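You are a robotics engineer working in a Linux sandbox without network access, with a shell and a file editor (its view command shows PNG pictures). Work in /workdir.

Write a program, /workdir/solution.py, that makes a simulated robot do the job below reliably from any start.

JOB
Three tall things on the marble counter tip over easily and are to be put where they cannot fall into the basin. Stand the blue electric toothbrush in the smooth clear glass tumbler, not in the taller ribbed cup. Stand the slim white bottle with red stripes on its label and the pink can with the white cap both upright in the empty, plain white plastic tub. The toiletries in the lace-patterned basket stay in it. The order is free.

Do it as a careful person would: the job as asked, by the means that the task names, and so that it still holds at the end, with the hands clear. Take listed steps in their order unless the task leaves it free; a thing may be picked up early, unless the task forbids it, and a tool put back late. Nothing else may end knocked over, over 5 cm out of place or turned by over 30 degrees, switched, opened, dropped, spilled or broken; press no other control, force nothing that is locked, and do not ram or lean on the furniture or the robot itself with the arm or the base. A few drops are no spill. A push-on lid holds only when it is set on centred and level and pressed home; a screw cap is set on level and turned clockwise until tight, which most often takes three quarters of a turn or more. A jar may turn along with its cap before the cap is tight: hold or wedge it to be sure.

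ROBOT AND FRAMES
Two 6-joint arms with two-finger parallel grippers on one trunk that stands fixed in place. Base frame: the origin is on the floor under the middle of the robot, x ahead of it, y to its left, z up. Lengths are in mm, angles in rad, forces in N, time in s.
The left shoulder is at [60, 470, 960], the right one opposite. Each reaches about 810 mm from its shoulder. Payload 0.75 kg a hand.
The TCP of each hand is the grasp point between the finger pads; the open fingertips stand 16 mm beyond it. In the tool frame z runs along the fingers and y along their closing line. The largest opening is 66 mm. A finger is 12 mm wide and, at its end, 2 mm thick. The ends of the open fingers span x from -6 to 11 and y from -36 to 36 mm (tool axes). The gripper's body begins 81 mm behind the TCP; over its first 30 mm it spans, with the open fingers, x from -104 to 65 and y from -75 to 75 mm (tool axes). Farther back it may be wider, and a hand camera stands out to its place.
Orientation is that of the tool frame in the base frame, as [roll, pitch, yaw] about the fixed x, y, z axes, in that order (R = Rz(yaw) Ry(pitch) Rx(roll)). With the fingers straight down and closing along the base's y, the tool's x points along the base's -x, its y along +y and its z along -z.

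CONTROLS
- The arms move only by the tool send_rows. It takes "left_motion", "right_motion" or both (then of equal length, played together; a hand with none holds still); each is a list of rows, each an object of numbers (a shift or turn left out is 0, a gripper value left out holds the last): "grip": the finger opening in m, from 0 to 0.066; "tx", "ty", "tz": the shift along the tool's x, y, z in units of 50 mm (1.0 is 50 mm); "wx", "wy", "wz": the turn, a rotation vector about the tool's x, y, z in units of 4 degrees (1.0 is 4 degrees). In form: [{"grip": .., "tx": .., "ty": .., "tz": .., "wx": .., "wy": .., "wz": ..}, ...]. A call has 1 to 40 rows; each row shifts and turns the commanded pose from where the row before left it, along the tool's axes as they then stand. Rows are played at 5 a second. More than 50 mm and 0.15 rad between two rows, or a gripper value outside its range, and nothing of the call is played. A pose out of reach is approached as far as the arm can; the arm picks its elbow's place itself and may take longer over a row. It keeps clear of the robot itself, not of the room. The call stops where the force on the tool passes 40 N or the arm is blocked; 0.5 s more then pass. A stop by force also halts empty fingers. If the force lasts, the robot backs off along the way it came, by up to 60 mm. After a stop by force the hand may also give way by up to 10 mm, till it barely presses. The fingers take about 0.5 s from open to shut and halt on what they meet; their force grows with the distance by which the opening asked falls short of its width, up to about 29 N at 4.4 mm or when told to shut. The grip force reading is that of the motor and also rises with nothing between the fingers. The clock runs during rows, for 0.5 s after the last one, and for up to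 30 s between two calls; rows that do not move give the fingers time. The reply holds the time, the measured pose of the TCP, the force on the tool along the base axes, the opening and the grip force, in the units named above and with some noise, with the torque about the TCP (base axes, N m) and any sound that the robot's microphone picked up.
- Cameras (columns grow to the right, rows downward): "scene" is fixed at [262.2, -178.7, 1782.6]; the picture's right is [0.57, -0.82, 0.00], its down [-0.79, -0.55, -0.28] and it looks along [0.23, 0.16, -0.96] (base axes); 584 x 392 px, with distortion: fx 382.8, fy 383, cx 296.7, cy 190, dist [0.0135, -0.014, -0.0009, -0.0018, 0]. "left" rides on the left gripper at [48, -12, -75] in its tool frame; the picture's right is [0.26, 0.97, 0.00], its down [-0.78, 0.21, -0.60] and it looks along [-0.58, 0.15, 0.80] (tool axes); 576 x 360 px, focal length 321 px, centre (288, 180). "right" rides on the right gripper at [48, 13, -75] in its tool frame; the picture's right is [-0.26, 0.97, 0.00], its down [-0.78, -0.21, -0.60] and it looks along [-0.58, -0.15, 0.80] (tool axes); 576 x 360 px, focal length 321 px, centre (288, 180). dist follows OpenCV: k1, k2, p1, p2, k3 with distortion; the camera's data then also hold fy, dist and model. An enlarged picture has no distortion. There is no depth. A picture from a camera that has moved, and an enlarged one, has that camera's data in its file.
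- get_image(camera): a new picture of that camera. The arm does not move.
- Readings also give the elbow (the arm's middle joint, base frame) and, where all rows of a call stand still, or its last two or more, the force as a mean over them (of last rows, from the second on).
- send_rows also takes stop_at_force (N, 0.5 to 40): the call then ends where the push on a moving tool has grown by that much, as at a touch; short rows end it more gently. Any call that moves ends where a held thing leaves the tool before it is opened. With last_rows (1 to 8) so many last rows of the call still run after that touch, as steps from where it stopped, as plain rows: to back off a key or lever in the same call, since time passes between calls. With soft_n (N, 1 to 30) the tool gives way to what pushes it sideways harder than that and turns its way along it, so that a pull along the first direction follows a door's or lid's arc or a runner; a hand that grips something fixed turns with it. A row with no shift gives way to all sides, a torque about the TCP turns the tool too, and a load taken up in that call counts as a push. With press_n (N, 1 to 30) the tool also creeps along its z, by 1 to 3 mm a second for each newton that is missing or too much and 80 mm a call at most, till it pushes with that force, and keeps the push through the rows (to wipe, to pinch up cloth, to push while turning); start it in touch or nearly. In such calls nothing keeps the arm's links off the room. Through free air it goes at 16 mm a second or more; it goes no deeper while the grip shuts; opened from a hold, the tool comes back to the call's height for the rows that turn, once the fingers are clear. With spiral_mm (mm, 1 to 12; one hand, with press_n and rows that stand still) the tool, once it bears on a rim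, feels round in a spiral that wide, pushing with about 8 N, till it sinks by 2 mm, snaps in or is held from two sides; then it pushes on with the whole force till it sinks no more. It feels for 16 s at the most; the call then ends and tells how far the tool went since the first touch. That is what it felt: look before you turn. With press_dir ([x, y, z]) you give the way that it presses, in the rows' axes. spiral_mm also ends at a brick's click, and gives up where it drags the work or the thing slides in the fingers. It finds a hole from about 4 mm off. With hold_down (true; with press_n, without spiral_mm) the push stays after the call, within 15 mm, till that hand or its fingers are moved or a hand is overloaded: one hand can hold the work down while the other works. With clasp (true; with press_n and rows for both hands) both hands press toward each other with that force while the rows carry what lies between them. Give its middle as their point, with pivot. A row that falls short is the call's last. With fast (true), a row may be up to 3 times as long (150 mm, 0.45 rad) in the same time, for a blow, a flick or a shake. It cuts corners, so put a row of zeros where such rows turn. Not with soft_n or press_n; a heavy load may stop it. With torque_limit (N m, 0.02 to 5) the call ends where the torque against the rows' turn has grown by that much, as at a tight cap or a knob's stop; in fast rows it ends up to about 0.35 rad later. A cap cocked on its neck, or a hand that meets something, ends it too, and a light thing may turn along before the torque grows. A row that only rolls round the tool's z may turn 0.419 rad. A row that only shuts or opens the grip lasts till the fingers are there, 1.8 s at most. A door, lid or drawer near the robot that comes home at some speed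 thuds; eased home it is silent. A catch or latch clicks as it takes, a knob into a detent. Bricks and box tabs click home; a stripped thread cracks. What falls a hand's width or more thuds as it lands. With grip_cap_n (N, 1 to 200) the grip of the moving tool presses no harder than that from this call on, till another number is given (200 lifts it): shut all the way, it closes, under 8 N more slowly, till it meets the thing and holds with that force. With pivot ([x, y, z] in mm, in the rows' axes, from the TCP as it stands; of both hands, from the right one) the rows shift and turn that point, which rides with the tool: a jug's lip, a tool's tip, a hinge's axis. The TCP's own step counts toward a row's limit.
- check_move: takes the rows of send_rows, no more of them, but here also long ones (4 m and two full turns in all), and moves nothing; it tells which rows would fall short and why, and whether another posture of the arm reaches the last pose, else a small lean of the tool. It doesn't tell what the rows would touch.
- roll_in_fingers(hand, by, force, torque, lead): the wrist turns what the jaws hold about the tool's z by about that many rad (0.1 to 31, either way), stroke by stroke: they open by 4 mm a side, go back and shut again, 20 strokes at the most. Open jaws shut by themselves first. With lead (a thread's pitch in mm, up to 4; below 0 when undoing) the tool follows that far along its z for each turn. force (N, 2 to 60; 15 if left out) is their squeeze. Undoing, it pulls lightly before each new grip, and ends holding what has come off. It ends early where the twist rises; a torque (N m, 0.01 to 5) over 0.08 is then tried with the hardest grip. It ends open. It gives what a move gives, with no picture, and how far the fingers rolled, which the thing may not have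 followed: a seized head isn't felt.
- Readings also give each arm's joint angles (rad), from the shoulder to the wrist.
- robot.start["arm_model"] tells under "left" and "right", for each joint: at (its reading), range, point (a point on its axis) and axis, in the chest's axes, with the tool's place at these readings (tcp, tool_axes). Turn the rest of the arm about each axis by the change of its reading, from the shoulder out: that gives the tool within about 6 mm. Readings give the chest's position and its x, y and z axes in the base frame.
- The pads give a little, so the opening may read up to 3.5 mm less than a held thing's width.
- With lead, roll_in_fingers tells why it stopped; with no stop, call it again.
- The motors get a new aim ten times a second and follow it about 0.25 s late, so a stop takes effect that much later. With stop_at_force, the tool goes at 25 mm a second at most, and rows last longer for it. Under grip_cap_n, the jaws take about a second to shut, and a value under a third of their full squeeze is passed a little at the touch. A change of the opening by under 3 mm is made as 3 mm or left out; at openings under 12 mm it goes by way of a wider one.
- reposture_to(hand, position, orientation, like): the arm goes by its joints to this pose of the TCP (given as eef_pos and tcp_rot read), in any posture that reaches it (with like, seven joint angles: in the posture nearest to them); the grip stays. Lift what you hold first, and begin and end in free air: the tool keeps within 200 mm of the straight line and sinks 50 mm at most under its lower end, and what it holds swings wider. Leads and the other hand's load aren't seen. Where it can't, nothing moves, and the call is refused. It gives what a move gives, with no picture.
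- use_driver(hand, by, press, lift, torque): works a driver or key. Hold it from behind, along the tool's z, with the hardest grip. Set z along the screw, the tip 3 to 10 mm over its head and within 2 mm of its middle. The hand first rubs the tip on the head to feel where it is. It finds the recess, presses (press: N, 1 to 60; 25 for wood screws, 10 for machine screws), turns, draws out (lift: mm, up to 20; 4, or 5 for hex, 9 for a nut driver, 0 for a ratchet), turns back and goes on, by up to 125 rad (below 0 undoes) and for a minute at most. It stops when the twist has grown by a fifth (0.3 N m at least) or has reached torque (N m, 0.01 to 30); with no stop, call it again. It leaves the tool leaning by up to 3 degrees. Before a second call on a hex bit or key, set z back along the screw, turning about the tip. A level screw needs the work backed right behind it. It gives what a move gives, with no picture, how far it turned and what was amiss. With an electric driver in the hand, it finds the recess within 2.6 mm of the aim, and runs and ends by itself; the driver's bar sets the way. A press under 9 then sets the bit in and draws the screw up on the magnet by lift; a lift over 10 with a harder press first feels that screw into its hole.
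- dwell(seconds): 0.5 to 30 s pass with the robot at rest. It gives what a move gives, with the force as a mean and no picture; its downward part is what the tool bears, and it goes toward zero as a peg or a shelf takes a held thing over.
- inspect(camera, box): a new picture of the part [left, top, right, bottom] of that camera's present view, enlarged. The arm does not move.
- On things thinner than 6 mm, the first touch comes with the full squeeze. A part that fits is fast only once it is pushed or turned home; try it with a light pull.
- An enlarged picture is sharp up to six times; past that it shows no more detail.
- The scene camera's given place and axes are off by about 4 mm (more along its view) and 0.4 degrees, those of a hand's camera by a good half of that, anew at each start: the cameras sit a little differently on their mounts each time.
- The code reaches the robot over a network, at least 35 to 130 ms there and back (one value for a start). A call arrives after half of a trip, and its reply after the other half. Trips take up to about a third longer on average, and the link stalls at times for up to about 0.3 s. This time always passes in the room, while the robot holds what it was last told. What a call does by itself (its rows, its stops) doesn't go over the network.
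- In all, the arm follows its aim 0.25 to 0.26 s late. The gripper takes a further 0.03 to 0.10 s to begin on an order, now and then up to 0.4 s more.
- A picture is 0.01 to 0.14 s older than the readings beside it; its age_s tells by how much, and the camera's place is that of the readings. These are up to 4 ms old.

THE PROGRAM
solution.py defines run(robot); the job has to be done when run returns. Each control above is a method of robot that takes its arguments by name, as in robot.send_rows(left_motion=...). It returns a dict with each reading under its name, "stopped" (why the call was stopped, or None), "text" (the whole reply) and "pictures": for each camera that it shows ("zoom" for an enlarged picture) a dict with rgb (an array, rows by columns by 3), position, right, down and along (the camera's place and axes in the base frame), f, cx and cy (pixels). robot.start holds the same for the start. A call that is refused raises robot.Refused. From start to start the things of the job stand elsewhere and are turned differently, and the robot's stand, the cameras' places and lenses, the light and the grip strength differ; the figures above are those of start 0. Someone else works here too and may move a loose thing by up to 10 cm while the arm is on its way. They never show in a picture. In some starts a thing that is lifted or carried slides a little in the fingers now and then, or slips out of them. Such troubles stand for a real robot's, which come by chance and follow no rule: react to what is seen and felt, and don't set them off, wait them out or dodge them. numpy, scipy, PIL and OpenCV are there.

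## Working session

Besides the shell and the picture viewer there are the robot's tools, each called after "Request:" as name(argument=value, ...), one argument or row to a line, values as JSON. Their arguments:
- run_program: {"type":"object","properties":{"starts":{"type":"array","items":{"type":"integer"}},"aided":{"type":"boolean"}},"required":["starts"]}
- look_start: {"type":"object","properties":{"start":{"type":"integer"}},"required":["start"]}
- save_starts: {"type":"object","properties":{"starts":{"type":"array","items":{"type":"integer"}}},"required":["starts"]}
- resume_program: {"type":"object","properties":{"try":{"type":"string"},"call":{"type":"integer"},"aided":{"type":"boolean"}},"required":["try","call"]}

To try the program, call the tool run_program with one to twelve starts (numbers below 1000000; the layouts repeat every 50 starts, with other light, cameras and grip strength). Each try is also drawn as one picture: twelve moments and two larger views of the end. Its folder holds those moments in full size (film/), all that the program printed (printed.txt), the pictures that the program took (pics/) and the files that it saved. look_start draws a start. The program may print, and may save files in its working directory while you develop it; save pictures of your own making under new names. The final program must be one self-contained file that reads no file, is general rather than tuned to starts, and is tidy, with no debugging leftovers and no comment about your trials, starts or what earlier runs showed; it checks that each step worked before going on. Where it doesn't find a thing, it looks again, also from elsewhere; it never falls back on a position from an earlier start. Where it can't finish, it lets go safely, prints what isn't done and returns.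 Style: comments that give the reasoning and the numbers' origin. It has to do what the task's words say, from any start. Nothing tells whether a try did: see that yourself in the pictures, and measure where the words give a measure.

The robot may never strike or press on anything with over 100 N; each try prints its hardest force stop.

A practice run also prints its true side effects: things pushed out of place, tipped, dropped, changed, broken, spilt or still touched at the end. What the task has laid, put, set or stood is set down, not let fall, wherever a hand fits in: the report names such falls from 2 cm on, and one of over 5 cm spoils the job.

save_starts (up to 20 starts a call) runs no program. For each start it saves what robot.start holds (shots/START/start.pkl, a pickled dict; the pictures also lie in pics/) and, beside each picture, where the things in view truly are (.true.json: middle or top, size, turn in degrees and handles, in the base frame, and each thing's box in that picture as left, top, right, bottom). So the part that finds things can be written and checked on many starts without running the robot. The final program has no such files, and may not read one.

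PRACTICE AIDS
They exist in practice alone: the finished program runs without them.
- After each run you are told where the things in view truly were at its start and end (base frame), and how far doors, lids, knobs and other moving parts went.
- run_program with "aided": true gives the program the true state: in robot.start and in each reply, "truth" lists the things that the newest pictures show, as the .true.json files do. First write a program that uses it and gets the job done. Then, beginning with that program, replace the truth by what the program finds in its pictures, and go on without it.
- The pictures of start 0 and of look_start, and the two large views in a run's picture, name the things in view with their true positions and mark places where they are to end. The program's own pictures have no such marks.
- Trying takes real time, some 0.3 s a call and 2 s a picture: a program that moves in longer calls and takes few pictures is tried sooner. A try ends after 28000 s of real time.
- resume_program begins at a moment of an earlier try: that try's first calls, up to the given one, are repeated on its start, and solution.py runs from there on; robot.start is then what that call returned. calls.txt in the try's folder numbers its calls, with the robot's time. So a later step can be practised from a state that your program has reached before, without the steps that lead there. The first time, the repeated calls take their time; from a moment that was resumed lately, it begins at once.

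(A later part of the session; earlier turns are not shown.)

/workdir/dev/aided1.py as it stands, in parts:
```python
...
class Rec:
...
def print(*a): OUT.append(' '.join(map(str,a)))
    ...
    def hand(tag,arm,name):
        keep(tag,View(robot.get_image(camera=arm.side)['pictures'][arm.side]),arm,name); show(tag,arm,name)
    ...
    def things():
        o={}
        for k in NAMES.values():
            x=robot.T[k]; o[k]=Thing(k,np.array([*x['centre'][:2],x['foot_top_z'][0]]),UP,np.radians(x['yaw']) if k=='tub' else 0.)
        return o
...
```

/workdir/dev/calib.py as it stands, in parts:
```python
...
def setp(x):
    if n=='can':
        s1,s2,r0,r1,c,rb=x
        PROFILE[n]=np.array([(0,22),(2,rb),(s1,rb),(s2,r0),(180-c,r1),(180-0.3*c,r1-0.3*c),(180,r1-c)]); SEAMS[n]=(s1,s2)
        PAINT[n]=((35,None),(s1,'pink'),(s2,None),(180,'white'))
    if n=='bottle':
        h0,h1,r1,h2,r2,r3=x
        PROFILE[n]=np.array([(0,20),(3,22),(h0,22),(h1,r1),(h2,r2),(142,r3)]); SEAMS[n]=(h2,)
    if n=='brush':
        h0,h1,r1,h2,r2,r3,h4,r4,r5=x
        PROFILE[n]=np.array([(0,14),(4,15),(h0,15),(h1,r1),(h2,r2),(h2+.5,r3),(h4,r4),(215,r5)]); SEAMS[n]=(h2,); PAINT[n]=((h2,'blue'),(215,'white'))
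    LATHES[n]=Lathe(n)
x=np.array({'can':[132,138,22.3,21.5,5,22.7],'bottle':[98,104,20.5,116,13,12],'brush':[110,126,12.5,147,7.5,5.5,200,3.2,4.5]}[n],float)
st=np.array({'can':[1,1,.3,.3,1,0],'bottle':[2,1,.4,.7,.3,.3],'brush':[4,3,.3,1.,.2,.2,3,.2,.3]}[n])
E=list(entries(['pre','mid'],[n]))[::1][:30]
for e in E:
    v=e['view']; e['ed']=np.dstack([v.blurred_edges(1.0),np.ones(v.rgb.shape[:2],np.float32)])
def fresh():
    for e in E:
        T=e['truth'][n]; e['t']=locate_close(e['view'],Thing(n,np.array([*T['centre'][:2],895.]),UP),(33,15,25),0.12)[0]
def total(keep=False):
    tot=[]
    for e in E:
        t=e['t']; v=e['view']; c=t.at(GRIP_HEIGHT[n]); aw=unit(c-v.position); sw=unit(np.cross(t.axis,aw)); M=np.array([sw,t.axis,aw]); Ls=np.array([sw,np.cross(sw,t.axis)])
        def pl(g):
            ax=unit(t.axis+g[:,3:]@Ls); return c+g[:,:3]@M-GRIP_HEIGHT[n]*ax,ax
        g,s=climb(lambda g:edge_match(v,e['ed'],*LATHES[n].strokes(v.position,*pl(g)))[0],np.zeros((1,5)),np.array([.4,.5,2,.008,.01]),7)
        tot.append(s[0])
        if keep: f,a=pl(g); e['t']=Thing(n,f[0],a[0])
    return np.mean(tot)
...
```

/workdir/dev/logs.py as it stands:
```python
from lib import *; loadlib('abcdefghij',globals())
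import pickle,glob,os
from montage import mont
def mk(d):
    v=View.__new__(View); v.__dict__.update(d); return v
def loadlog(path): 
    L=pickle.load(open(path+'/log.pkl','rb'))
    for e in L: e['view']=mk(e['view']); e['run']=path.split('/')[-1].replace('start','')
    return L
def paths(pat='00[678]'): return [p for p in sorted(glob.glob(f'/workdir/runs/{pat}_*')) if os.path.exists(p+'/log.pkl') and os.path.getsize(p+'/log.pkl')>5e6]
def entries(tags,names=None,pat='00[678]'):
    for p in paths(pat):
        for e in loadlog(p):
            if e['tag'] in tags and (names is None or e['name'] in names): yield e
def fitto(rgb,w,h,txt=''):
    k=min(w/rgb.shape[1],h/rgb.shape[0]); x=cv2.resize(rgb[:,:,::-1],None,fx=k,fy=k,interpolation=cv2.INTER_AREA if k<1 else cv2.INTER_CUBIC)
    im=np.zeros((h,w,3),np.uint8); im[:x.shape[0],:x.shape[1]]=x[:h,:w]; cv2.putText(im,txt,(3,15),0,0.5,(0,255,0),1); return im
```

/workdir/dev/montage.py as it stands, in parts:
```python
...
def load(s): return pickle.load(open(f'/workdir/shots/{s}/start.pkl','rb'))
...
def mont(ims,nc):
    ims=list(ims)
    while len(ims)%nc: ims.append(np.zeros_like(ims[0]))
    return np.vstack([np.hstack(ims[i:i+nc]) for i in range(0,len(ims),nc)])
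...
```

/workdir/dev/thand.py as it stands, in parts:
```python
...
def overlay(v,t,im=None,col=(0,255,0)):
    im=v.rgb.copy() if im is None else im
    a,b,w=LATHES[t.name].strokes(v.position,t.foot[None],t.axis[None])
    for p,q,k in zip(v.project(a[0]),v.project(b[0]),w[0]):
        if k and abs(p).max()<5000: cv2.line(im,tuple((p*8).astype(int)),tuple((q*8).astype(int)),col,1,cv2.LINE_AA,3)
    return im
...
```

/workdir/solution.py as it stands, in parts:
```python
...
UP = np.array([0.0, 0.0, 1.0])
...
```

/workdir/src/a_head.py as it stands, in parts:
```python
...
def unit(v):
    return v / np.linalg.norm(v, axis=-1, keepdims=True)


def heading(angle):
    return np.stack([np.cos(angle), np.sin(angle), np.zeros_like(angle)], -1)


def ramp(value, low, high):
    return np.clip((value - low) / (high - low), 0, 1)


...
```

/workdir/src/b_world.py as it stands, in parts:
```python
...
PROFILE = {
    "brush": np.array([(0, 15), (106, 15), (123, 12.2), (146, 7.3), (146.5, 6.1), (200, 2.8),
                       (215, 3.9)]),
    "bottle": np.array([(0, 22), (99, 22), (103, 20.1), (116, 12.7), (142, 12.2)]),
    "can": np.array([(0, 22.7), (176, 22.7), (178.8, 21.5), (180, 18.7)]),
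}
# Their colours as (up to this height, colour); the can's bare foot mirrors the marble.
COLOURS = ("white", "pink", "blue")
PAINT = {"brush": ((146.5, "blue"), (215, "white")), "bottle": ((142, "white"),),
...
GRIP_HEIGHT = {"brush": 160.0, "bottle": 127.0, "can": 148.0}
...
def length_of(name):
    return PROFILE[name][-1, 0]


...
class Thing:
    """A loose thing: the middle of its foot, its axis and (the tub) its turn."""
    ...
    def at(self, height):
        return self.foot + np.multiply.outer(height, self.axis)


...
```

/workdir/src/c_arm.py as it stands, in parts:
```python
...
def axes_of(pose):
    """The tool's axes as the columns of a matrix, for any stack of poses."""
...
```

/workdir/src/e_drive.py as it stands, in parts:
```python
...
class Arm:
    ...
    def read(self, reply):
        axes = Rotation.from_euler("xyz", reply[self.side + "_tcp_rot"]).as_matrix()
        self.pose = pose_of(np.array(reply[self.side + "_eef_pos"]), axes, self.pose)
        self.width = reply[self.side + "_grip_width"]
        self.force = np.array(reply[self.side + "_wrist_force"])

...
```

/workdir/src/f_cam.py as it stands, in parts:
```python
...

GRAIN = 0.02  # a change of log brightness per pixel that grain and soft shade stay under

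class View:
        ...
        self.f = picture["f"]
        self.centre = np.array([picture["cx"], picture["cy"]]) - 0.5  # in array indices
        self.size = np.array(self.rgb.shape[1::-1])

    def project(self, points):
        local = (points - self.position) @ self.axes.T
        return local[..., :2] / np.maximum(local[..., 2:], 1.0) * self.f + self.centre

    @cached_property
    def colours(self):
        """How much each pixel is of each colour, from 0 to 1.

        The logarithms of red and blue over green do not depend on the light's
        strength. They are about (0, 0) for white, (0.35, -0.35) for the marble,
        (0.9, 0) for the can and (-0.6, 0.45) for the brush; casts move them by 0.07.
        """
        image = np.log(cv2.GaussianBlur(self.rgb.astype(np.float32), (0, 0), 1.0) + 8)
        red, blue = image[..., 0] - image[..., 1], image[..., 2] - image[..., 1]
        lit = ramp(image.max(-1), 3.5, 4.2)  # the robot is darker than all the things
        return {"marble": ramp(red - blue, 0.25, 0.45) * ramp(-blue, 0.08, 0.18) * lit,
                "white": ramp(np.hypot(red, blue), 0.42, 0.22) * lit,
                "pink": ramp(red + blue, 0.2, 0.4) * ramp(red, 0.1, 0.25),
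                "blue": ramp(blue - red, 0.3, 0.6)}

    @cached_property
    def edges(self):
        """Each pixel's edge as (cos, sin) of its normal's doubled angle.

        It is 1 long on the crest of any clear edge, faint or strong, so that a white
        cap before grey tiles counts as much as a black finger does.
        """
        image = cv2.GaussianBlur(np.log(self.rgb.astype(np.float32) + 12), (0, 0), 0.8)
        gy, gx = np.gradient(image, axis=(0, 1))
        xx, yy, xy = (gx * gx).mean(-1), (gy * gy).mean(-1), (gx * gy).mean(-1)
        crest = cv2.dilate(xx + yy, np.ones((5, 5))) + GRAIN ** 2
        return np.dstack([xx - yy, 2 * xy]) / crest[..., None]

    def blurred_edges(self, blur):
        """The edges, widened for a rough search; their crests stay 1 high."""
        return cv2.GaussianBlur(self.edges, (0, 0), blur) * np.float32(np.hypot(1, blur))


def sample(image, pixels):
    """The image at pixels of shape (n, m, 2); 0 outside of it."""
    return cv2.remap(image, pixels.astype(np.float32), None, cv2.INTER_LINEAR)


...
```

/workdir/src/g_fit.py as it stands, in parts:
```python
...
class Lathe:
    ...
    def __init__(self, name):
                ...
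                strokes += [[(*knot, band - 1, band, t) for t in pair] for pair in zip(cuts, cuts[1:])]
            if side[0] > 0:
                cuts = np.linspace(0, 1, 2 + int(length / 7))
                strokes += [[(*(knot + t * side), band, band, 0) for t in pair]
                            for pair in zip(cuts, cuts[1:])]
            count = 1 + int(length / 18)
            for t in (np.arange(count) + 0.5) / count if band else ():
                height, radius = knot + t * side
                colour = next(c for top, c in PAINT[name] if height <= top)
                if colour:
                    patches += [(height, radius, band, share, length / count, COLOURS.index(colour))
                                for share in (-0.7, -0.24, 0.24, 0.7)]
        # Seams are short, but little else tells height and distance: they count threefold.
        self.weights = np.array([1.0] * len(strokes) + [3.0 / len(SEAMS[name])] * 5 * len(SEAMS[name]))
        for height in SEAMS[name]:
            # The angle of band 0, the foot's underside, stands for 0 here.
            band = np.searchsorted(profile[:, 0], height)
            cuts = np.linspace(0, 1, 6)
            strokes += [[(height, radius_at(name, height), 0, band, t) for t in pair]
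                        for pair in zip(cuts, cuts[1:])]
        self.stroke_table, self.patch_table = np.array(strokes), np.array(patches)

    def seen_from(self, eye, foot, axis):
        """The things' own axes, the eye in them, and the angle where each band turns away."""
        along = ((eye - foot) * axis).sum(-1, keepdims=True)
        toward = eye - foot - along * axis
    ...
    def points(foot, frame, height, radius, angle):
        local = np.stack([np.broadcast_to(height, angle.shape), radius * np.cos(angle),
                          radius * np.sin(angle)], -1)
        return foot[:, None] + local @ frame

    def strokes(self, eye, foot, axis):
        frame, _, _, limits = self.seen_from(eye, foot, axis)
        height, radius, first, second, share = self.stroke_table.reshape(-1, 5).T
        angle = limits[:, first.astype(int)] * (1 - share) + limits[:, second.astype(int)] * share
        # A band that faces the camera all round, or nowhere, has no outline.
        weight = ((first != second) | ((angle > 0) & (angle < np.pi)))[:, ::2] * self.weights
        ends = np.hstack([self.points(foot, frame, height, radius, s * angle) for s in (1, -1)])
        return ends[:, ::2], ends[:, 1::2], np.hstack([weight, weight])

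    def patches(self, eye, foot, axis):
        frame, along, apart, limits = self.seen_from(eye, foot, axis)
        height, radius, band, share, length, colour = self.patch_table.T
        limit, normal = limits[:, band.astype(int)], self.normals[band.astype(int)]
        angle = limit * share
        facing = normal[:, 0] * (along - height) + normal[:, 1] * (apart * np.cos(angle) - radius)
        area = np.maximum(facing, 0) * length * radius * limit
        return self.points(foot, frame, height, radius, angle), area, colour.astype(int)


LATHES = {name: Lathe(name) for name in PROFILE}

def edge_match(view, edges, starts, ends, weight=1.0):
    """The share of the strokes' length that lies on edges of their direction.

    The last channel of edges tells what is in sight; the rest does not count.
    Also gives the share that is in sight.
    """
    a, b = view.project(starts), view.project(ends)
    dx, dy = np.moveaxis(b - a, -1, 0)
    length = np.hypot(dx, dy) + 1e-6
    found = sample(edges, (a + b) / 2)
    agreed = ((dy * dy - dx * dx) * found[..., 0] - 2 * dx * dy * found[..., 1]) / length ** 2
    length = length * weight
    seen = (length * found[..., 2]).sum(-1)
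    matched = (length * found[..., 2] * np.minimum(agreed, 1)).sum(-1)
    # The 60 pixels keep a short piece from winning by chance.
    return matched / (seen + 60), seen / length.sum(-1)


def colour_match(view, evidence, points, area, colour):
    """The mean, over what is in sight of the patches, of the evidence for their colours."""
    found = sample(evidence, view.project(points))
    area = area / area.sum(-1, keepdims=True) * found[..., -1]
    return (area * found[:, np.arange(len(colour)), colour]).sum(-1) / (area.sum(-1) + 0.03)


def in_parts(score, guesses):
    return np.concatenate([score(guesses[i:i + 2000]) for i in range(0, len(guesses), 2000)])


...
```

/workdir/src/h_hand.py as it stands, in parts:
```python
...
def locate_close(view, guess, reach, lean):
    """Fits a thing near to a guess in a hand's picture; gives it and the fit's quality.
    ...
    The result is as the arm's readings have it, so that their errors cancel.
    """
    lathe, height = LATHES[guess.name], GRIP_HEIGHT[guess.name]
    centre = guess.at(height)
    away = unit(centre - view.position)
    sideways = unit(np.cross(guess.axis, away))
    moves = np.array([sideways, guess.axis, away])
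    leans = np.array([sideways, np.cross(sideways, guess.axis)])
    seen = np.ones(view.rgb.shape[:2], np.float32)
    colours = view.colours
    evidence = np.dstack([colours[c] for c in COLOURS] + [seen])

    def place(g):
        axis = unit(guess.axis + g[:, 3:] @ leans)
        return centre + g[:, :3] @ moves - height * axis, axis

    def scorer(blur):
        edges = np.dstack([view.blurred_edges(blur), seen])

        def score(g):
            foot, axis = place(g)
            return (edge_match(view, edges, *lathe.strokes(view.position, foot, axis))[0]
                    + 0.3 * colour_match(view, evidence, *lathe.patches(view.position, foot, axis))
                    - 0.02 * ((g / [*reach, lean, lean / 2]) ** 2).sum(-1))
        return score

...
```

View /workdir/dev/o.png

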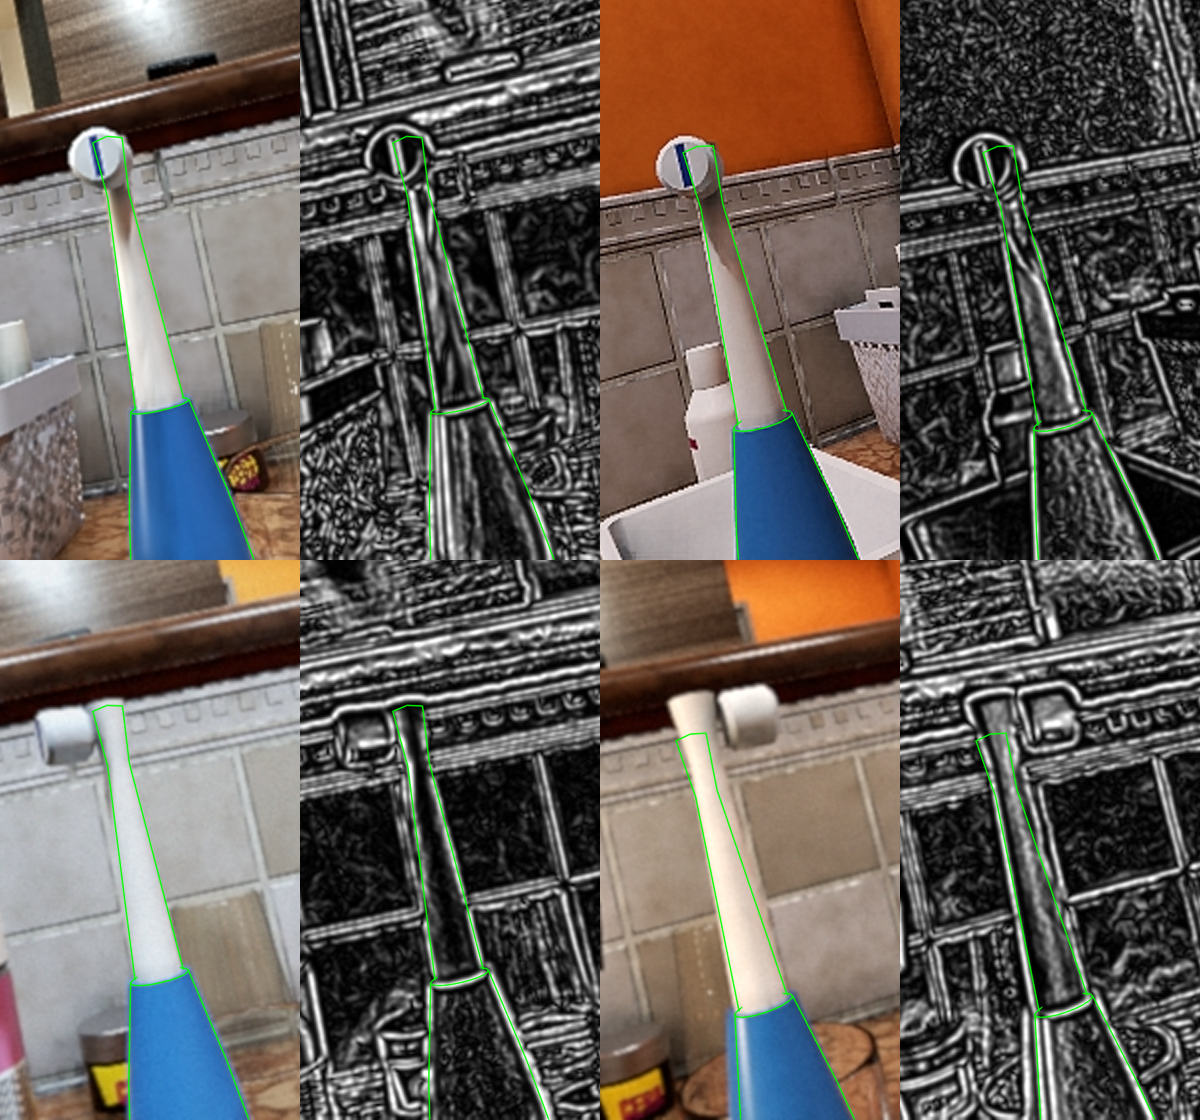

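```bash
cd /workdir; python - <<'E'
p='/workdir/src/f_cam.py'; s=open(p).read()
a=s.index('        image = cv2.GaussianBlur(np.log(self.rgb.astype(np.float32) + 12)'); b=s.index('    def blurred_edges')
s=s[:a]+'''        image = np.log(self.rgb.astype(np.float32) + 16)
        # Taking off a wider blur leaves little of the soft shading on round things.
        image = cv2.GaussianBlur(image, (0, 0), 0.7) - SHADE * cv2.GaussianBlur(image, (0, 0), 3.0)
        gy, gx = np.gradient(image, axis=(0, 1))
        xx, yy, xy = (gx * gx).mean(-1), (gy * gy).mean(-1), (gx * gy).mean(-1)
        crest = cv2.dilate(xx + yy, np.ones((CREST, CREST))) + GRAIN ** 2
        return np.dstack([xx - yy, 2 * xy]) / crest[..., None]

'''+s[b:]
s=s.replace('GRAIN = 0.02','SHADE=1.0; CREST=5; STEP=0.3\nGRAIN = 0.03')
open(p,'w').write(s)

p='/workdir/src/g_fit.py'; s=open(p).read()
s=s.replace('''                colour = next(c for top, c in PAINT[name] if height <= top)
                if colour:
                    patches += [(height, radius, band, share, length / count, COLOURS.index(colour))
                                for share in (-0.7, -0.24, 0.24, 0.7)]''','''                patches += [(height, radius, band, share, length / count)
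                            for share in (-0.7, -0.24, 0.24, 0.7)]''')
s=s.replace('''            cuts = np.linspace(0, 1, 6)''','''            cuts = np.linspace(1, 0, 6)''')
s=s.replace('''        self.stroke_table, self.patch_table = np.array(strokes), np.array(patches)
''','''        self.stroke_table, self.patch_table = np.array(strokes), np.array(patches)
        tops, colours = np.array(PAINT[name]).T
        self.stroke_colours = colours[np.searchsorted(tops, self.stroke_table[:, 0, 0])]
        self.patch_colours = colours[np.searchsorted(tops, self.patch_table[:, 0])]
''')
s=s.replace('''        ends = np.hstack([self.points(foot, frame, height, radius, s * angle) for s in (1, -1)])
        return ends[:, ::2], ends[:, 1::2], np.hstack([weight, weight])''','''        right, left = (self.points(foot, frame, height, radius, s * angle) for s in (1, -1))
        return (np.hstack([right[:, ::2], left[:, 1::2]]), np.hstack([right[:, 1::2], left[:, ::2]]),
                np.tile(weight, 2), np.tile(self.stroke_colours, 2))''')
s=s.replace('height, radius, band, share, length, colour = self','height, radius, band, share, length = self').replace('area, colour.astype(int)','area, self.patch_colours')
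a=s.index('def edge_match'); b=s.index('def in_parts')
s=s[:a]+'''def pick(found, colours):
    return found[:, np.arange(len(colours)), colours]


class Judge:
    """Tells how well shapes fit a picture, forgiving about blur pixels of misfit."""

    def __init__(self, view, blur, seen=None):
        self.view, self.blur = view, blur
        seen = np.ones(view.rgb.shape[:2], np.float32) if seen is None else seen
        self.edges = np.dstack([view.blurred_edges(blur), seen])
        self.colours = cv2.GaussianBlur(view.colours, (0, 0), blur)

    def outline(self, starts, ends, weight, colours):
        """How much of the strokes lies on edges and parts their colour from another.

        Strokes run anticlockwise round their colour. Also gives the share in sight.
        """
        a, b = self.view.project(starts), self.view.project(ends)
        dx, dy = np.moveaxis(b - a, -1, 0)
        length = np.hypot(dx, dy) + 1e-6
        middle, outward = (a + b) / 2, np.stack([-dy, dx], -1) / length[..., None]
        found = sample(self.edges, middle)
        edge = ((dy * dy - dx * dx) * found[..., 0] - 2 * dx * dy * found[..., 1]) / length ** 2
        inner, outer = (pick(sample(self.colours, middle + s * (1.5 + self.blur) * outward), colours)
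                        for s in (-1, 1))
        length = length * weight
        seen = length * found[..., 2]
        matched = (seen * (np.minimum(edge, 1) + STEP * (inner - outer))).sum(-1)
        # The 60 pixels keep a short piece from winning by chance.
        return matched / (seen.sum(-1) + 60), seen.sum(-1) / length.sum(-1)

    def paint(self, points, area, colours):
        """How much of what is in sight of the patches shows their colours."""
        pixels = self.view.project(points)
        area = area / area.sum(-1, keepdims=True) * sample(self.edges, pixels)[..., 2] * (colours != BARE)
        return (area * pick(sample(self.colours, pixels), colours)).sum(-1) / (area.sum(-1) + 0.03)


'''+s[b:]
open(p,'w').write(s)

p='/workdir/src/b_world.py'; s=open(p).read()
a=s.index('COLOURS = '); b=s.index('SEAMS =')
s=s[:a]+'''WHITE, PINK, BLUE, BARE = range(4)
PAINT = {"brush": ((146, BLUE), (215, WHITE)), "bottle": ((142, WHITE),),
         "can": ((35, BARE), (133, PINK), (138, BARE), (180, WHITE))}
'''+s[b:]
open(p,'w').write(s)
p='/workdir/src/f_cam.py'; s=open(p).read()
a=s.index('    @cached_property\n    def colours'); b=s.index('    @cached_property\n    def edges')
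s=s[:a]+'''    @cached_property
    def tints(self):
        """Logarithms of red and blue over green, which the light's strength leaves alone.

        They are about (0, 0) for white, (0.35, -0.35) for the marble, (0.9, 0) for the
        can and (-0.6, 0.45) for the brush; colour casts move them by 0.07. The third
        is 0 for what is as dark as the robot, and 1 for what is lighter.
        """
        image = np.log(cv2.GaussianBlur(self.rgb.astype(np.float32), (0, 0), 0.8) + 8)
        return image[..., 0] - image[..., 1], image[..., 2] - image[..., 1], ramp(image.max(-1), 3.5, 4.2)

    @cached_property
    def colours(self):
        """How white, pink and blue each pixel is, from 0 to 1; nothing counts as bare."""
        red, blue, lit = self.tints
        return np.dstack([ramp(np.hypot(red, blue), 0.42, 0.22) * lit,
                          ramp(red + blue, 0.2, 0.4) * ramp(red, 0.1, 0.25),
                          ramp(blue - red, 0.3, 0.6), np.zeros_like(lit)])

    @cached_property
    def marble(self):
        red, blue, lit = self.tints
        return ramp(red - blue, 0.25, 0.45) * ramp(-blue, 0.08, 0.18) * lit

'''+s[b:]
open(p,'w').write(s)
p='/workdir/src/h_hand.py'; s=open(p).read()
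a=s.index('    seen = np.ones'); b=s.index('\n    def place')
s=s[:a]+s[b:]
s=s.replace("edges = np.dstack([view.blurred_edges(blur), seen])","judge = Judge(view, blur)").replace("edge_match(view, edges, *lathe","judge.outline(*lathe").replace("0.3 * colour_match(view, evidence, *lathe","0.15 * judge.paint(*lathe")
open(p,'w').write(s)
p='/workdir/dev/thand.py'; s=open(p).read()
s=s.replace('a,b,w=LATHES','a,b,w,_=LATHES'); open(p,'w').write(s)
E
cd dev; cat > teval.py <<'E'
from thand import *
import logs
if not os.path.exists('/tmp/hand.pkl'):
    pickle.dump([dict(e,view=dict(e['view'].__dict__)) for e in entries(['pre','mid','at','lift','hover','down','back'])],open('/tmp/hand.pkl','wb'))
E=[e for e in pickle.load(open('/tmp/hand.pkl','rb')) if e['tag'] in('pre','mid','at')]
for cfg in sys.argv[1:]:
    exec(cfg,logs.__dict__); out=cfg
    for n in PROFILE:
        D=[];Q=[];R=[]
        for e in E:
            if e['name']!=n: continue
            T=e['truth'][n]; g=Thing(n,np.array([*T['centre'][:2],895.]),UP)
            t,q=locate_close(mk(e['view']),g,(33,24,25),0.12); y=e['poses'][e['side']][3]; B=np.array([heading(y),heading(y+np.pi/2),UP])
            D.append([*(B@(t.at(GRIP_HEIGHT[n])-g.at(GRIP_HEIGHT[n]))),*np.degrees(B@t.axis)[:2]]); Q.append(q); R.append(e['run'])
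        D=np.array(D).reshape(-1,3,5); dev=np.abs(D-np.median(D,1,keepdims=True))
        out+=f'\n  {n:6s} q {np.min(Q):.2f} {np.mean(Q):.2f} rms {np.sqrt((dev**2).mean((0,1))).round(1)} bad {[(R[3*i],j,int(dev[i,j,0])) for i,j in zip(*np.nonzero(dev[...,0]>5))]}'.replace('np.int64','')
    print(out,flush=True)
E
python -c "import sys;sys.argv=sys.argv[:1];import teval"; python teval.py "GRAIN=.03;STEP=.3" "GRAIN=.05;STEP=.3" >/tmp/a & python teval.py "GRAIN=.03;STEP=.6" "GRAIN=.03;STEP=.3;CREST=9" > /tmp/b; wait; cat /tmp/a /tmp/b
```

```text
GRAIN=.03;STEP=.3
  brush  q 0.52 0.62 rms [3.6 1.2 1.8 0.8 0.4] bad [('006_0', (0), 5), ('007_1', (2), 6), ('007_5', (0), 5), ('007_5', (1), 7), ('007_6', (2), 17), ('008_13', (2), 6), ('008_9', (2), 5)]
  bottle q 0.43 0.54 rms [0.7 1.  1.2 0.8 0.3] bad []
  can    q 0.49 0.61 rms [1.9 1.5 1.3 0.7 0.5] bad [('008_9', (2), 11)]
GRAIN=.05;STEP=.3
  brush  q 0.50 0.59 rms [3.7 1.2 1.7 0.8 0.4] bad [('007_1', (0), 7), ('007_5', (0), 5), ('007_5', (1), 6), ('007_6', (2), 19), ('008_13', (2), 8)]
  bottle q 0.41 0.51 rms [0.8 1.  1.2 0.7 0.3] bad []
  can    q 0.47 0.57 rms [2.2 1.5 1.3 0.7 0.5] bad [('008_9', (2), 11), ('008_9', (0), 6)]
GRAIN=.03;STEP=.6
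  brush  q 0.61 0.74 rms [2.3 1.1 1.5 0.8 0.4] bad [('007_5', (0), 5), ('007_6', (0), 8)]
  bottle q 0.42 0.56 rms [6.6 7.8 3.4 1.  0.8] bad [('007_3', (2), 17), ('008_15', (0), 40), ('008_17', (0), 19), ('008_17', (2), 10)]
  can    q 0.55 0.72 rms [1.9 1.6 1.3 0.7 0.5] bad [('008_14', (2), 5), ('008_9', (2), 10)]
GRAIN=.03;STEP=.3;CREST=9
  brush  q 0.47 0.55 rms [2.3 1.1 1.8 0.8 0.4] bad [('007_1', (0), 6), ('008_11', (2), 5)]
  bottle q 0.34 0.49 rms [3.  4.  1.7 0.9 0.3] bad [('007_3', (2), 20), ('008_12', (1), 7)]
  can    q 0.41 0.54 rms [2.6 1.5 1.4 0.9 0.5] bad [('008_2', (0), 6), ('008_9', (0), 5), ('008_9', (2), 11), ('008_9', (0), 6)]
```

```bash
cd /workdir; python - <<'E'
p='/workdir/src/g_fit.py'; s=open(p).read()
s=s.replace('def __init__(self, view, blur, seen=None):','def __init__(self, view, blur, white, seen=None):')
s=s.replace('(0, 0), blur)\n\n    def outline','(0, 0), blur) * np.float32([white, 1, 1, 0])\n\n    def outline')
open(p,'w').write(s)
p='/workdir/src/h_hand.py'; s=open(p).read()
s=s.replace("Judge(view, blur)","Judge(view, blur, WH)").replace("0.15 * judge.paint","PW * judge.paint")
s+='WH=.25; PW=.15\n'
open(p,'w').write(s)
E
cd dev; python teval.py "GRAIN=.03;STEP=.7;WH=.25;PW=.15" "GRAIN=.02;STEP=.7;WH=.1;PW=.15" >/tmp/a & python teval.py "GRAIN=.03;STEP=1;WH=.15;PW=0" "GRAIN=.03;STEP=.7;WH=.25;PW=0;CREST=7" > /tmp/b; wait; cat /tmp/a /tmp/b
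```

```text
GRAIN=.03;STEP=.7;WH=.25;PW=.15
  brush  q 0.55 0.69 rms [3.1 1.1 1.7 0.8 0.5] bad [('006_0', (0), 5), ('007_6', (1), 10), ('007_6', (2), 10), ('008_13', (2), 8), ('008_2', (0), 6), ('008_9', (2), 5)]
  bottle q 0.32 0.43 rms [1.4 1.  1.2 0.7 0.3] bad [('007_1', (1), 9)]
  can    q 0.51 0.66 rms [1.7 1.5 1.3 0.7 0.5] bad [('008_9', (2), 9)]
GRAIN=.02;STEP=.7;WH=.1;PW=.15
  brush  q 0.55 0.69 rms [3.4 1.1 1.7 0.8 0.5] bad [('006_0', (0), 5), ('007_6', (1), 16), ('008_13', (2), 8), ('008_2', (0), 5), ('008_9', (2), 6)]
  bottle q 0.31 0.41 rms [1.4 1.  1.2 0.7 0.3] bad [('007_1', (1), 9)]
  can    q 0.50 0.66 rms [1.9 1.6 1.3 0.7 0.5] bad [('008_9', (2), 11)]
GRAIN=.03;STEP=1;WH=.15;PW=0
  brush  q 0.56 0.71 rms [2.5 1.1 1.8 0.8 0.5] bad [('006_0', (0), 5), ('007_5', (0), 5), ('008_13', (2), 6), ('008_14', (0), 6), ('008_9', (2), 7)]
  bottle q 0.29 0.39 rms [1.5 1.  1.2 0.7 0.3] bad [('007_1', (1), 10)]
  can    q 0.51 0.67 rms [1.7 1.5 1.4 0.8 0.5] bad [('008_9', (2), 9)]
GRAIN=.03;STEP=.7;WH=.25;PW=0;CREST=7
  brush  q 0.46 0.57 rms [1.9 1.1 1.6 0.8 0.4] bad [('008_9', (2), 5)]
  bottle q 0.27 0.37 rms [0.7 1.  1.2 0.6 0.2] bad []
  can    q 0.40 0.54 rms [1.9 1.5 1.3 1.1 0.4] bad [('008_9', (2), 7), ('008_9', (0), 6)]
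```

```bash
cd /workdir; sed -i 's/SHADE=1.0; CREST=5; STEP=0.3/SHADE=1.0; CREST=7; STEP=0.7/' src/f_cam.py; sed -i 's/WH=.25; PW=.15/WH=.25; PW=0/' src/h_hand.py; cd dev; python - <<'E'
s=open('calib.py').read()
s=s.replace("v=e['view']; e['ed']=np.dstack([v.blurred_edges(1.0),np.ones(v.rgb.shape[:2],np.float32)])","e['ed']=Judge(e['view'],0.8,.25)").replace("edge_match(v,e['ed'],","e['ed'].outline(")
s=s.replace("((35,None),(s1,'pink'),(s2,None),(180,'white'))","((35,BARE),(s1,PINK),(s2,BARE),(180,WHITE))").replace("((h2,'blue'),(215,'white'))","((h2,BLUE),(215,WHITE))")
s=s.replace("(0,14),(4,15),(h0,15)","(0,15),(h0,15)").replace("(h2+.5,r3),(h4,r4)","(h2+.5,r3),(172,r6),(h4,r4)").replace("h4,r4,r5=x","h4,r4,r5,r6=x").replace("[110,126,12.5,147,7.5,5.5,200,3.2,4.5]","[106,123,12.2,146,7.3,6.1,200,3.,4.2,4.7]").replace("[4,3,.3,1.,.2,.2,3,.2,.3]","[4,3,.2,1.,.15,.15,3,.2,.3,.15]")
s=s.replace("[132,138,22.3,21.5,5,22.7]","[133,138,22.6,22.6,4,22.7]").replace("[::1][:30]","[:38]").replace("(33,15,25)","(33,24,25)")
open('calib.py','w').write(s)
E
python calib.py can > /tmp/a & python calib.py brush > /tmp/b; wait; cat /tmp/a /tmp/b
```

```text
Traceback (most recent call last):
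  File "/workdir/dev/calib.py", line 36, in <module>
    if it in (0,2): fresh()
                    ~~~~~^^
  File "/workdir/dev/calib.py", line 23, in fresh
    T=e['truth'][n]; e['t']=locate_close(e['view'],Thing(n,np.array([*T['centre'][:2],895.]),UP),(33,24,25),0.12)[0]
                            ~~~~~~~~~~~~^^^^^^^^^^^^^^^^^^^^^^^^^^^^^^^^^^^^^^^^^^^^^^^^^^^^^^^^^^^^^^^^^^^^^^^^^
  File "lib", line 828, in locate_close
  File "lib", line 762, in in_parts
  File "lib", line 818, in score
  File "lib", line 746, in outline
  File "lib", line 746, in <genexpr>
  File "lib", line 723, in pick
IndexError: arrays used as indices must be of integer (or boolean) type
Traceback (most recent call last):
  File "/workdir/dev/calib.py", line 36, in <module>
    if it in (0,2): fresh()
                    ~~~~~^^
  File "/workdir/dev/calib.py", line 23, in fresh
    T=e['truth'][n]; e['t']=locate_close(e['view'],Thing(n,np.array([*T['centre'][:2],895.]),UP),(33,24,25),0.12)[0]
                            ~~~~~~~~~~~~^^^^^^^^^^^^^^^^^^^^^^^^^^^^^^^^^^^^^^^^^^^^^^^^^^^^^^^^^^^^^^^^^^^^^^^^^
  File "lib", line 828, in locate_close
  File "lib", line 762, in in_parts
  File "lib", line 818, in score
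  File "lib", line 746, in outline
  File "lib", line 746, in <genexpr>
  File "lib", line 723, in pick
IndexError: arrays used as indices must be of integer (or boolean) type
```

```bash
cd /workdir; sed -i 's/tops, colours = np.array(PAINT\[name\]).T/tops, colours = map(np.array, zip(*PAINT[name]))/' src/g_fit.py; cd dev; python calib.py can > /tmp/a & cd /workdir/dev; python calib.py brush > /tmp/b; wait; cat /tmp/a /tmp/b
```

```text
can 0 [133.  138.   22.6  22.6   3.   22.7] 0.571
can 1 [133.  138.   22.6  22.6   2.   22.7] 0.572
can 2 [133.  138.   22.6  22.6   1.   22.7] 0.578
can 3 [133.  138.   22.6  22.6   0.   22.7] 0.618
brush 0 [106.  123.   12.2 146.    7.3   6.1 203.    3.2   4.5   4.7] 0.601
brush 1 [106.  123.   12.2 146.    7.3   6.1 203.    3.4   4.8   4.7] 0.605
brush 2 [106.  123.   12.2 146.    7.3   6.1 203.    3.6   4.8   4.7] 0.603
brush 3 [106.  123.   12.2 146.    7.3   6.1 203.    3.6   4.8   4.7] 0.604
brush 4 [106.  123.   12.2 146.    7.3   6.1 203.    3.6   4.8   4.7] 0.603
brush 5 [106.  123.   12.2 146.    7.3   6.1 203.    3.6   4.8   4.7] 0.603lib:22: RuntimeWarning: invalid value encountered in divide
Traceback (most recent call last):
  File "/workdir/dev/calib.py", line 40, in <module>
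    y=x.copy(); y[i]+=sg*st[i]*(1 if it<4 else .5); setp(y); q=total()
                                                    ~~~~^^^
  File "/workdir/dev/calib.py", line 15, in setp
    LATHES[n]=Lathe(n)
              ~~~~~^^^
  File "lib", line 679, in __init__
IndexError: index 4 is out of bounds for axis 0 with size 4
```

```bash
cd /workdir; python - <<'E'
p='/workdir/src/b_world.py'; s=open(p).read()
s=s.replace('''(146.5, 6.1), (200, 2.8),
                       (215, 3.9)]),''','''(146.5, 6.1), (172, 4.7),
                       (203, 3.6), (215, 4.8)]),''')
open(p,'w').write(s)
E
cd dev; cat > theld.py <<'E'
from thand import *
A=pickle.load(open('/tmp/hand.pkl','rb')); n=sys.argv[1]; ims=[]
for e in A:
    if e['name']!=n: continue
    v=e['view']=mk(e['view']); P=e['poses'][e['side']]; R=axes_of(P); T=e['truth'][n]; G=GRIP_HEIGHT[n]
    if e['tag']=='at':
        t,q=locate_close(v,Thing(n,np.array([*T['centre'][:2],895.]),UP),(33,24,25),0.12)
        ax=R.T@t.axis; c=R.T@(t.at(G)-P[:3]); ax[1]=0; ax=unit(ax); c[1]=0; z0=P[2]-895
        print('\n',e['run'].ljust(7),c.round(),end='')
    if e['tag'] in('lift','hover','down'):
        half=(length_of(n)-G)/2
        g=Thing(n,P[:3]+R@(c-(G+half-3)*ax),R@ax)
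        t,q=locate_close(v,g,(3,half+6,9),0.04)
        c2=R.T@(t.at(G)-P[:3]); 
        print(f" | q{q:.2f} slide {(c-c2)@ax:3.0f} true {P[2]-T['foot_top_z'][0]-z0:3.0f} lat {c2[1]:2.0f} lean {np.degrees(R.T@t.axis-ax).round()[1:]}",end='')
        if e['tag']=='hover': ims.append(fitto(np.ascontiguousarray(overlay(v,t)[::-1,::-1][:,130:450]),256,288,e['run']))
cv2.imwrite(f'h_{n}.png',mont(ims[:21],7))
E
python theld.py can > /tmp/a & python theld.py brush > /tmp/b; wait; cat /tmp/a /tmp/b; python theld.py bottle
```

```text
 006_0   [ 2.  0. -0.] | q0.44 slide  -1 true   0 lat -3 lean [-2. -0.] | q0.46 slide  -2 true   1 lat -3 lean [-2. -1.] | q0.45 slide  -1 true   1 lat -3 lean [-2. -0.]
 007_1   [4. 0. 1.] | q0.46 slide  -1 true   0 lat  0 lean [-2. -0.] | q0.55 slide  -2 true   3 lat  1 lean [-1. -1.] | q0.50 slide  -2 true   4 lat  1 lean [-1. -0.]
 007_18  [3. 0. 4.] | q0.52 slide  -0 true  -0 lat -0 lean [1. 0.] | q0.48 slide  -0 true   1 lat -1 lean [1. 0.]
 007_18  [2. 0. 4.] | q0.58 slide  -0 true   1 lat -1 lean [0. 0.] | q0.49 slide  -0 true   1 lat -1 lean [1. 0.] | q0.50 slide  -0 true   2 lat -1 lean [1. 0.]
 007_3   [-0.  0.  5.] | q0.43 slide  -1 true  -1 lat  2 lean [ 3. -1.] | q0.47 slide  -1 true  -2 lat  2 lean [3. 0.] | q0.50 slide  -1 true   1 lat  2 lean [3. 0.]
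 007_4   [ 6.  0. -1.] | q0.54 slide  -0 true   2 lat -0 lean [2. 0.] | q0.55 slide   0 true  -1 lat -0 lean [2. 0.] | q0.54 slide   0 true  -2 lat -0 lean [2. 0.]
 007_5   [ 5.  0. -7.] | q0.33 slide  -2 true   0 lat  0 lean [-2. -0.] | q0.38 slide  -1 true   1 lat  1 lean [-3. -0.] | q0.38 slide  -1 true   1 lat  0 lean [-3. -1.]
 007_6   [4. 0. 5.] | q0.51 slide  -0 true   1 lat  1 lean [-1. -1.] | q0.50 slide   0 true   2 lat  1 lean [-1. -0.]
 007_6   [4. 0. 6.] | q0.38 slide  33 true  34 lat  2 lean [-1. -0.] | q0.32 slide  34 true  40 lat  1 lean [-1. -1.] | q0.35 slide  27 true  35 lat  1 lean [1. 0.]
 008_10  [7. 0. 7.] | q0.47 slide  -1 true   1 lat -1 lean [ 2. -0.] | q0.51 slide  -1 true  -0 lat -1 lean [ 2. -0.] | q0.56 slide  -1 true   1 lat -2 lean [2. 0.]
 008_11  [5. 0. 2.] | q0.50 slide  -0 true  -0 lat  1 lean [0. 0.] | q0.50 slide   0 true  -0 lat  1 lean [0. 0.] | q0.54 slide   1 true   6 lat  1 lean [0. 1.]
 008_12  [ 4.  0. -2.] | q0.42 slide  -1 true   2 lat  1 lean [-4. -1.] | q0.44 slide  -1 true   1 lat  1 lean [-3. -1.] | q0.49 slide  -1 true  -2 lat  1 lean [-3. -1.]
 008_13  [3. 0. 2.] | q0.50 slide   1 true   0 lat -0 lean [1. 0.] | q0.57 slide   1 true  -0 lat -0 lean [1. 0.] | q0.54 slide   1 true   0 lat -0 lean [1. 0.]
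 008_14  [10.  0. 13.] | q0.28 slide  23 true  25 lat -0 lean [2. 0.] | q0.35 slide  24 true  20 lat  1 lean [0. 1.] | q0.29 slide  26 true  23 lat -0 lean [1. 1.]
 008_15  [-1.  0. -2.] | q0.62 slide   0 true   1 lat  1 lean [-0. -1.] | q0.55 slide   2 true   2 lat  1 lean [-1. -1.] | q0.59 slide   1 true   1 lat  0 lean [-1. -1.]
 008_17  [7. 0. 5.] | q0.32 slide  12 true  13 lat -0 lean [1. 0.] | q0.24 slide  16 true  13 lat -1 lean [-0. -1.] | q0.27 slide  16 true  14 lat -1 lean [ 0. -0.]
 008_2   [-0.  0. -0.] | q0.43 slide   1 true   0 lat -1 lean [ 4. -1.] | q0.39 slide   1 true  -1 lat -1 lean [ 3. -1.] | q0.42 slide   1 true  -4 lat -1 lean [ 3. -1.]
 008_7   [ 5.  0. -3.] | q0.47 slide  -1 true   1 lat  1 lean [ 2. -1.] | q0.49 slide  -1 true   2 lat  1 lean [ 2. -1.] | q0.46 slide  -2 true   2 lat  1 lean [2. 0.]
 008_8   [ 6.  0. -8.] | q0.44 slide  -0 true   1 lat  1 lean [ 2. -1.] | q0.48 slide  -0 true   2 lat  1 lean [ 2. -1.] | q0.51 slide   0 true  -1 lat  1 lean [ 2. -1.]
 008_9   [ 2.  0. 33.]
 008_9   [ 5.  0. 23.] | q0.43 slide   1 true   1 lat -1 lean [-1. -0.] | q0.42 slide   1 true  -6 lat -1 lean [-1. -0.] | q0.40 slide   1 true  -4 lat -1 lean [-1. -1.]
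 006_0   [ 5.  0. -0.] | q0.56 slide   1 true   0 lat -3 lean [-1.  0.] | q0.57 slide   0 true   1 lat -2 lean [-1. -0.] | q0.54 slide  -0 true   0 lat -2 lean [-1. -0.]
 007_1   [7. 0. 2.] | q0.47 slide   3 true   2 lat  1 lean [-1.  0.] | q0.45 slide   2 true   2 lat  1 lean [-1.  0.] | q0.49 slide   2 true   1 lat  1 lean [-1.  0.]
 007_18  [1. 0. 5.] | q0.58 slide   0 true   0 lat -1 lean [1. 1.] | q0.54 slide  -1 true  -1 lat -0 lean [1. 0.] | q0.59 slide   0 true  -0 lat -1 lean [1. 0.]
 007_3   [ 3.  0. 10.] | q0.59 slide   1 true   1 lat  1 lean [-1.  0.] | q0.61 slide   1 true  -1 lat  1 lean [-0.  0.] | q0.55 slide   1 true  -0 lat  1 lean [-0.  0.]
 007_4   [ 4.  0. -0.] | q0.52 slide   1 true   1 lat -1 lean [-3. -0.] | q0.50 slide   1 true   3 lat -1 lean [-3. -0.] | q0.51 slide   1 true   2 lat -2 lean [-2. -0.]
 007_5   [ 3.  0. -1.] | q0.52 slide   1 true   2 lat  1 lean [1. 0.] | q0.59 slide   1 true   3 lat  1 lean [0. 0.] | q0.55 slide   1 true   2 lat  1 lean [0. 0.]
 007_6   [-1.  0.  7.] | q0.54 slide  -1 true   0 lat  1 lean [-1. -0.] | q0.45 slide  -0 true  -1 lat  1 lean [-1. -0.] | q0.53 slide   0 true  -0 lat  1 lean [-1. -0.]
 008_10  [-1.  0. -1.] | q0.54 slide  -0 true  -0 lat -1 lean [0. 0.] | q0.52 slide  -1 true  -0 lat -2 lean [0. 0.] | q0.59 slide   0 true   0 lat -2 lean [0. 0.]
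 008_11  [3. 0. 0.] | q0.59 slide   2 true   2 lat  1 lean [-1.  0.] | q0.61 slide   1 true  -2 lat  2 lean [-1.  0.] | q0.57 slide   2 true  -0 lat  1 lean [-1. -0.]
 008_12  [ 6.  0. -5.] | q0.43 slide   1 true   2 lat  1 lean [-2.  0.] | q0.45 slide   2 true   4 lat  0 lean [-2. -0.] | q0.45 slide   1 true   2 lat  1 lean [-2. -0.]
 008_13  [4. 0. 1.] | q0.55 slide   0 true   0 lat -1 lean [-0.  0.] | q0.46 slide   0 true   0 lat  0 lean [-0.  0.] | q0.52 slide   0 true   0 lat -0 lean [-0.  0.]
 008_14  [11.  0.  9.] | q0.48 slide   0 true   0 lat  0 lean [-1.  0.] | q0.48 slide   2 true   2 lat  1 lean [-1.  0.] | q0.50 slide   3 true   2 lat  1 lean [-0.  0.]
 008_15  [-0.  0. -3.] | q0.48 slide  17 true  16 lat -0 lean [-1.  0.] | q0.38 slide  45 true  46 lat -0 lean [2. 0.] | q0.54 slide  11 true  12 lat  1 lean [2. 1.]
 008_17  [9. 0. 3.] | q0.37 slide  18 true  19 lat -1 lean [2. 0.] | q0.32 slide  18 true  17 lat -1 lean [2. 0.] | q0.34 slide  18 true  17 lat -1 lean [3. 0.]
 008_2   [ 1.  0. -2.] | q0.59 slide   1 true   0 lat  3 lean [2. 0.] | q0.65 slide   3 true   1 lat  3 lean [0. 0.] | q0.55 slide   5 true   4 lat  2 lean [ 0. -0.]
 008_7   [ -6.   0. -16.] | q0.57 slide  -1 true   1 lat -0 lean [3. 0.] | q0.46 slide  -1 true  -1 lat -1 lean [3. 0.] | q0.60 slide   2 true   3 lat -1 lean [ 2. -0.]
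 008_8   [  9.   0. -14.] | q0.39 slide  10 true  12 lat  0 lean [-2. -0.] | q0.42 slide  11 true  15 lat -0 lean [-1. -0.] | q0.35 slide  11 true  14 lat -0 lean [1. 0.]
 008_9   [ 9.  0. 13.] | q0.65 slide  -1 true  -0 lat -1 lean [0. 0.] | q0.57 slide  -1 true   0 lat -1 lean [0. 0.] | q0.59 slide  -1 true   1 lat -1 lean [0. 0.]
 006_0   [ 0.  0. -9.] | q0.26 slide  -2 true  -1 lat -0 lean [1. 0.] | q0.28 slide  -2 true   1 lat -0 lean [ 1. -0.] | q0.24 slide  -2 true   1 lat -0 lean [ 1. -0.]
 007_1   [-0.  0. -1.] | q0.36 slide   1 true   1 lat  0 lean [ 1. -0.] | q0.32 slide   1 true   2 lat  0 lean [ 0. -0.] | q0.26 slide   1 true   2 lat -0 lean [ 0. -0.]
 007_18  [4. 0. 4.] | q0.28 slide  -0 true   1 lat  1 lean [-2. -0.] | q0.21 slide  -0 true   3 lat  1 lean [-2. -0.] | q0.23 slide  -0 true   2 lat  1 lean [-1. -0.]
 007_3   [ 2.  0. -7.] | q0.20 slide  -1 true   1 lat -2 lean [ 1. -0.] | q0.21 slide  -1 true   2 lat -2 lean [ 3. -0.] | q0.26 slide  -0 true   1 lat -1 lean [ 3. -1.]
 007_4   [ 3.  0. -2.] | q0.34 slide   0 true   0 lat  0 lean [-2.  0.] | q0.26 slide   1 true   0 lat -0 lean [-2. -0.] | q0.25 slide   0 true  -0 lat  0 lean [-1. -0.]
 007_5   [ 12.   0. -11.] | q0.29 slide  -0 true   2 lat -0 lean [ 2. -0.] | q0.29 slide  -0 true   5 lat -1 lean [2. 0.] | q0.32 slide   0 true   1 lat -0 lean [ 1. -0.]
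 007_6   [-1.  0. -3.] | q0.27 slide   1 true   1 lat  2 lean [-0.  0.] | q0.33 slide   1 true   0 lat  1 lean [0. 0.] | q0.27 slide   2 true   1 lat  2 lean [0. 0.]
 008_10  [8. 0. 4.] | q0.30 slide   0 true   2 lat  0 lean [-1.  0.] | q0.30 slide  -0 true   7 lat -0 lean [-1.  0.] | q0.27 slide  -0 true   4 lat  0 lean [-1.  0.]
 008_11  [3. 0. 1.] | q0.31 slide  -1 true   1 lat -0 lean [ 1. -0.] | q0.26 slide  -1 true   2 lat -1 lean [ 1. -0.] | q0.30 slide  -1 true   1 lat -1 lean [ 0. -0.]
 008_12  [ 7.  0. -0.] | q0.30 slide   0 true   2 lat  3 lean [-1.  0.] | q0.28 slide   0 true   6 lat  3 lean [-1. -0.] | q0.25 slide   0 true   4 lat  3 lean [-0.  0.]
 008_13  [-0.  0.  3.] | q0.33 slide  -0 true   0 lat -0 lean [ 1. -0.] | q0.30 slide   0 true   2 lat -0 lean [0. 0.] | q0.39 slide   0 true   1 lat -0 lean [ 1. -0.]
 008_14  [  2.   0. -13.] | q0.26 slide   3 true   4 lat  1 lean [ 0. -1.] | q0.24 slide   4 true   5 lat  1 lean [ 1. -0.] | q0.28 slide   3 true   4 lat  1 lean [ 0. -1.]
 008_15  [-6.  0. -6.] | q0.26 slide   7 true   7 lat  2 lean [ 1. -0.] | q0.23 slide   7 true   2 lat  2 lean [ 1. -0.] | q0.32 slide   7 true   3 lat  2 lean [1. 1.]
 008_17  [ 4.  0. 12.] | q0.35 slide  -3 true   0 lat  1 lean [-2.  0.] | q0.36 slide  -2 true   0 lat  1 lean [-2.  1.] | q0.36 slide  -2 true   1 lat  1 lean [-2.  1.]
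 008_2   [ 1.  0. -6.] | q0.28 slide   2 true   3 lat -1 lean [ 2. -1.] | q0.34 slide   1 true   0 lat -0 lean [ 1. -0.] | q0.34 slide   1 true  -1 lat -1 lean [ 1. -0.]
 008_7   [ 3.  0. -0.] | q0.27 slide   2 true   3 lat  1 lean [ 1. -0.] | q0.25 slide   2 true   8 lat  1 lean [ 1. -0.] | q0.28 slide   2 true   8 lat  1 lean [ 0. -0.]
 008_8   [-1.  0.  9.] | q0.37 slide   0 true   0 lat -0 lean [-0.  0.] | q0.15 slide  15 true  69 lat -0 lean [-0.  0.]
 008_8   [-1.  0.  9.] | q0.35 slide   1 true   0 lat -0 lean [0. 0.] | q0.31 slide   1 true  -3 lat -0 lean [ 0. -0.] | q0.30 slide   1 true  -0 lat -0 lean [-0.  0.]
 008_9   [-1.  0.  0.] | q0.26 slide   1 true   2 lat  2 lean [1. 0.] | q0.27 slide   1 true  -0 lat  0 lean [-2.  0.] | q0.31 slide   1 true  -0 lat  1 lean [-1.  1.]
```

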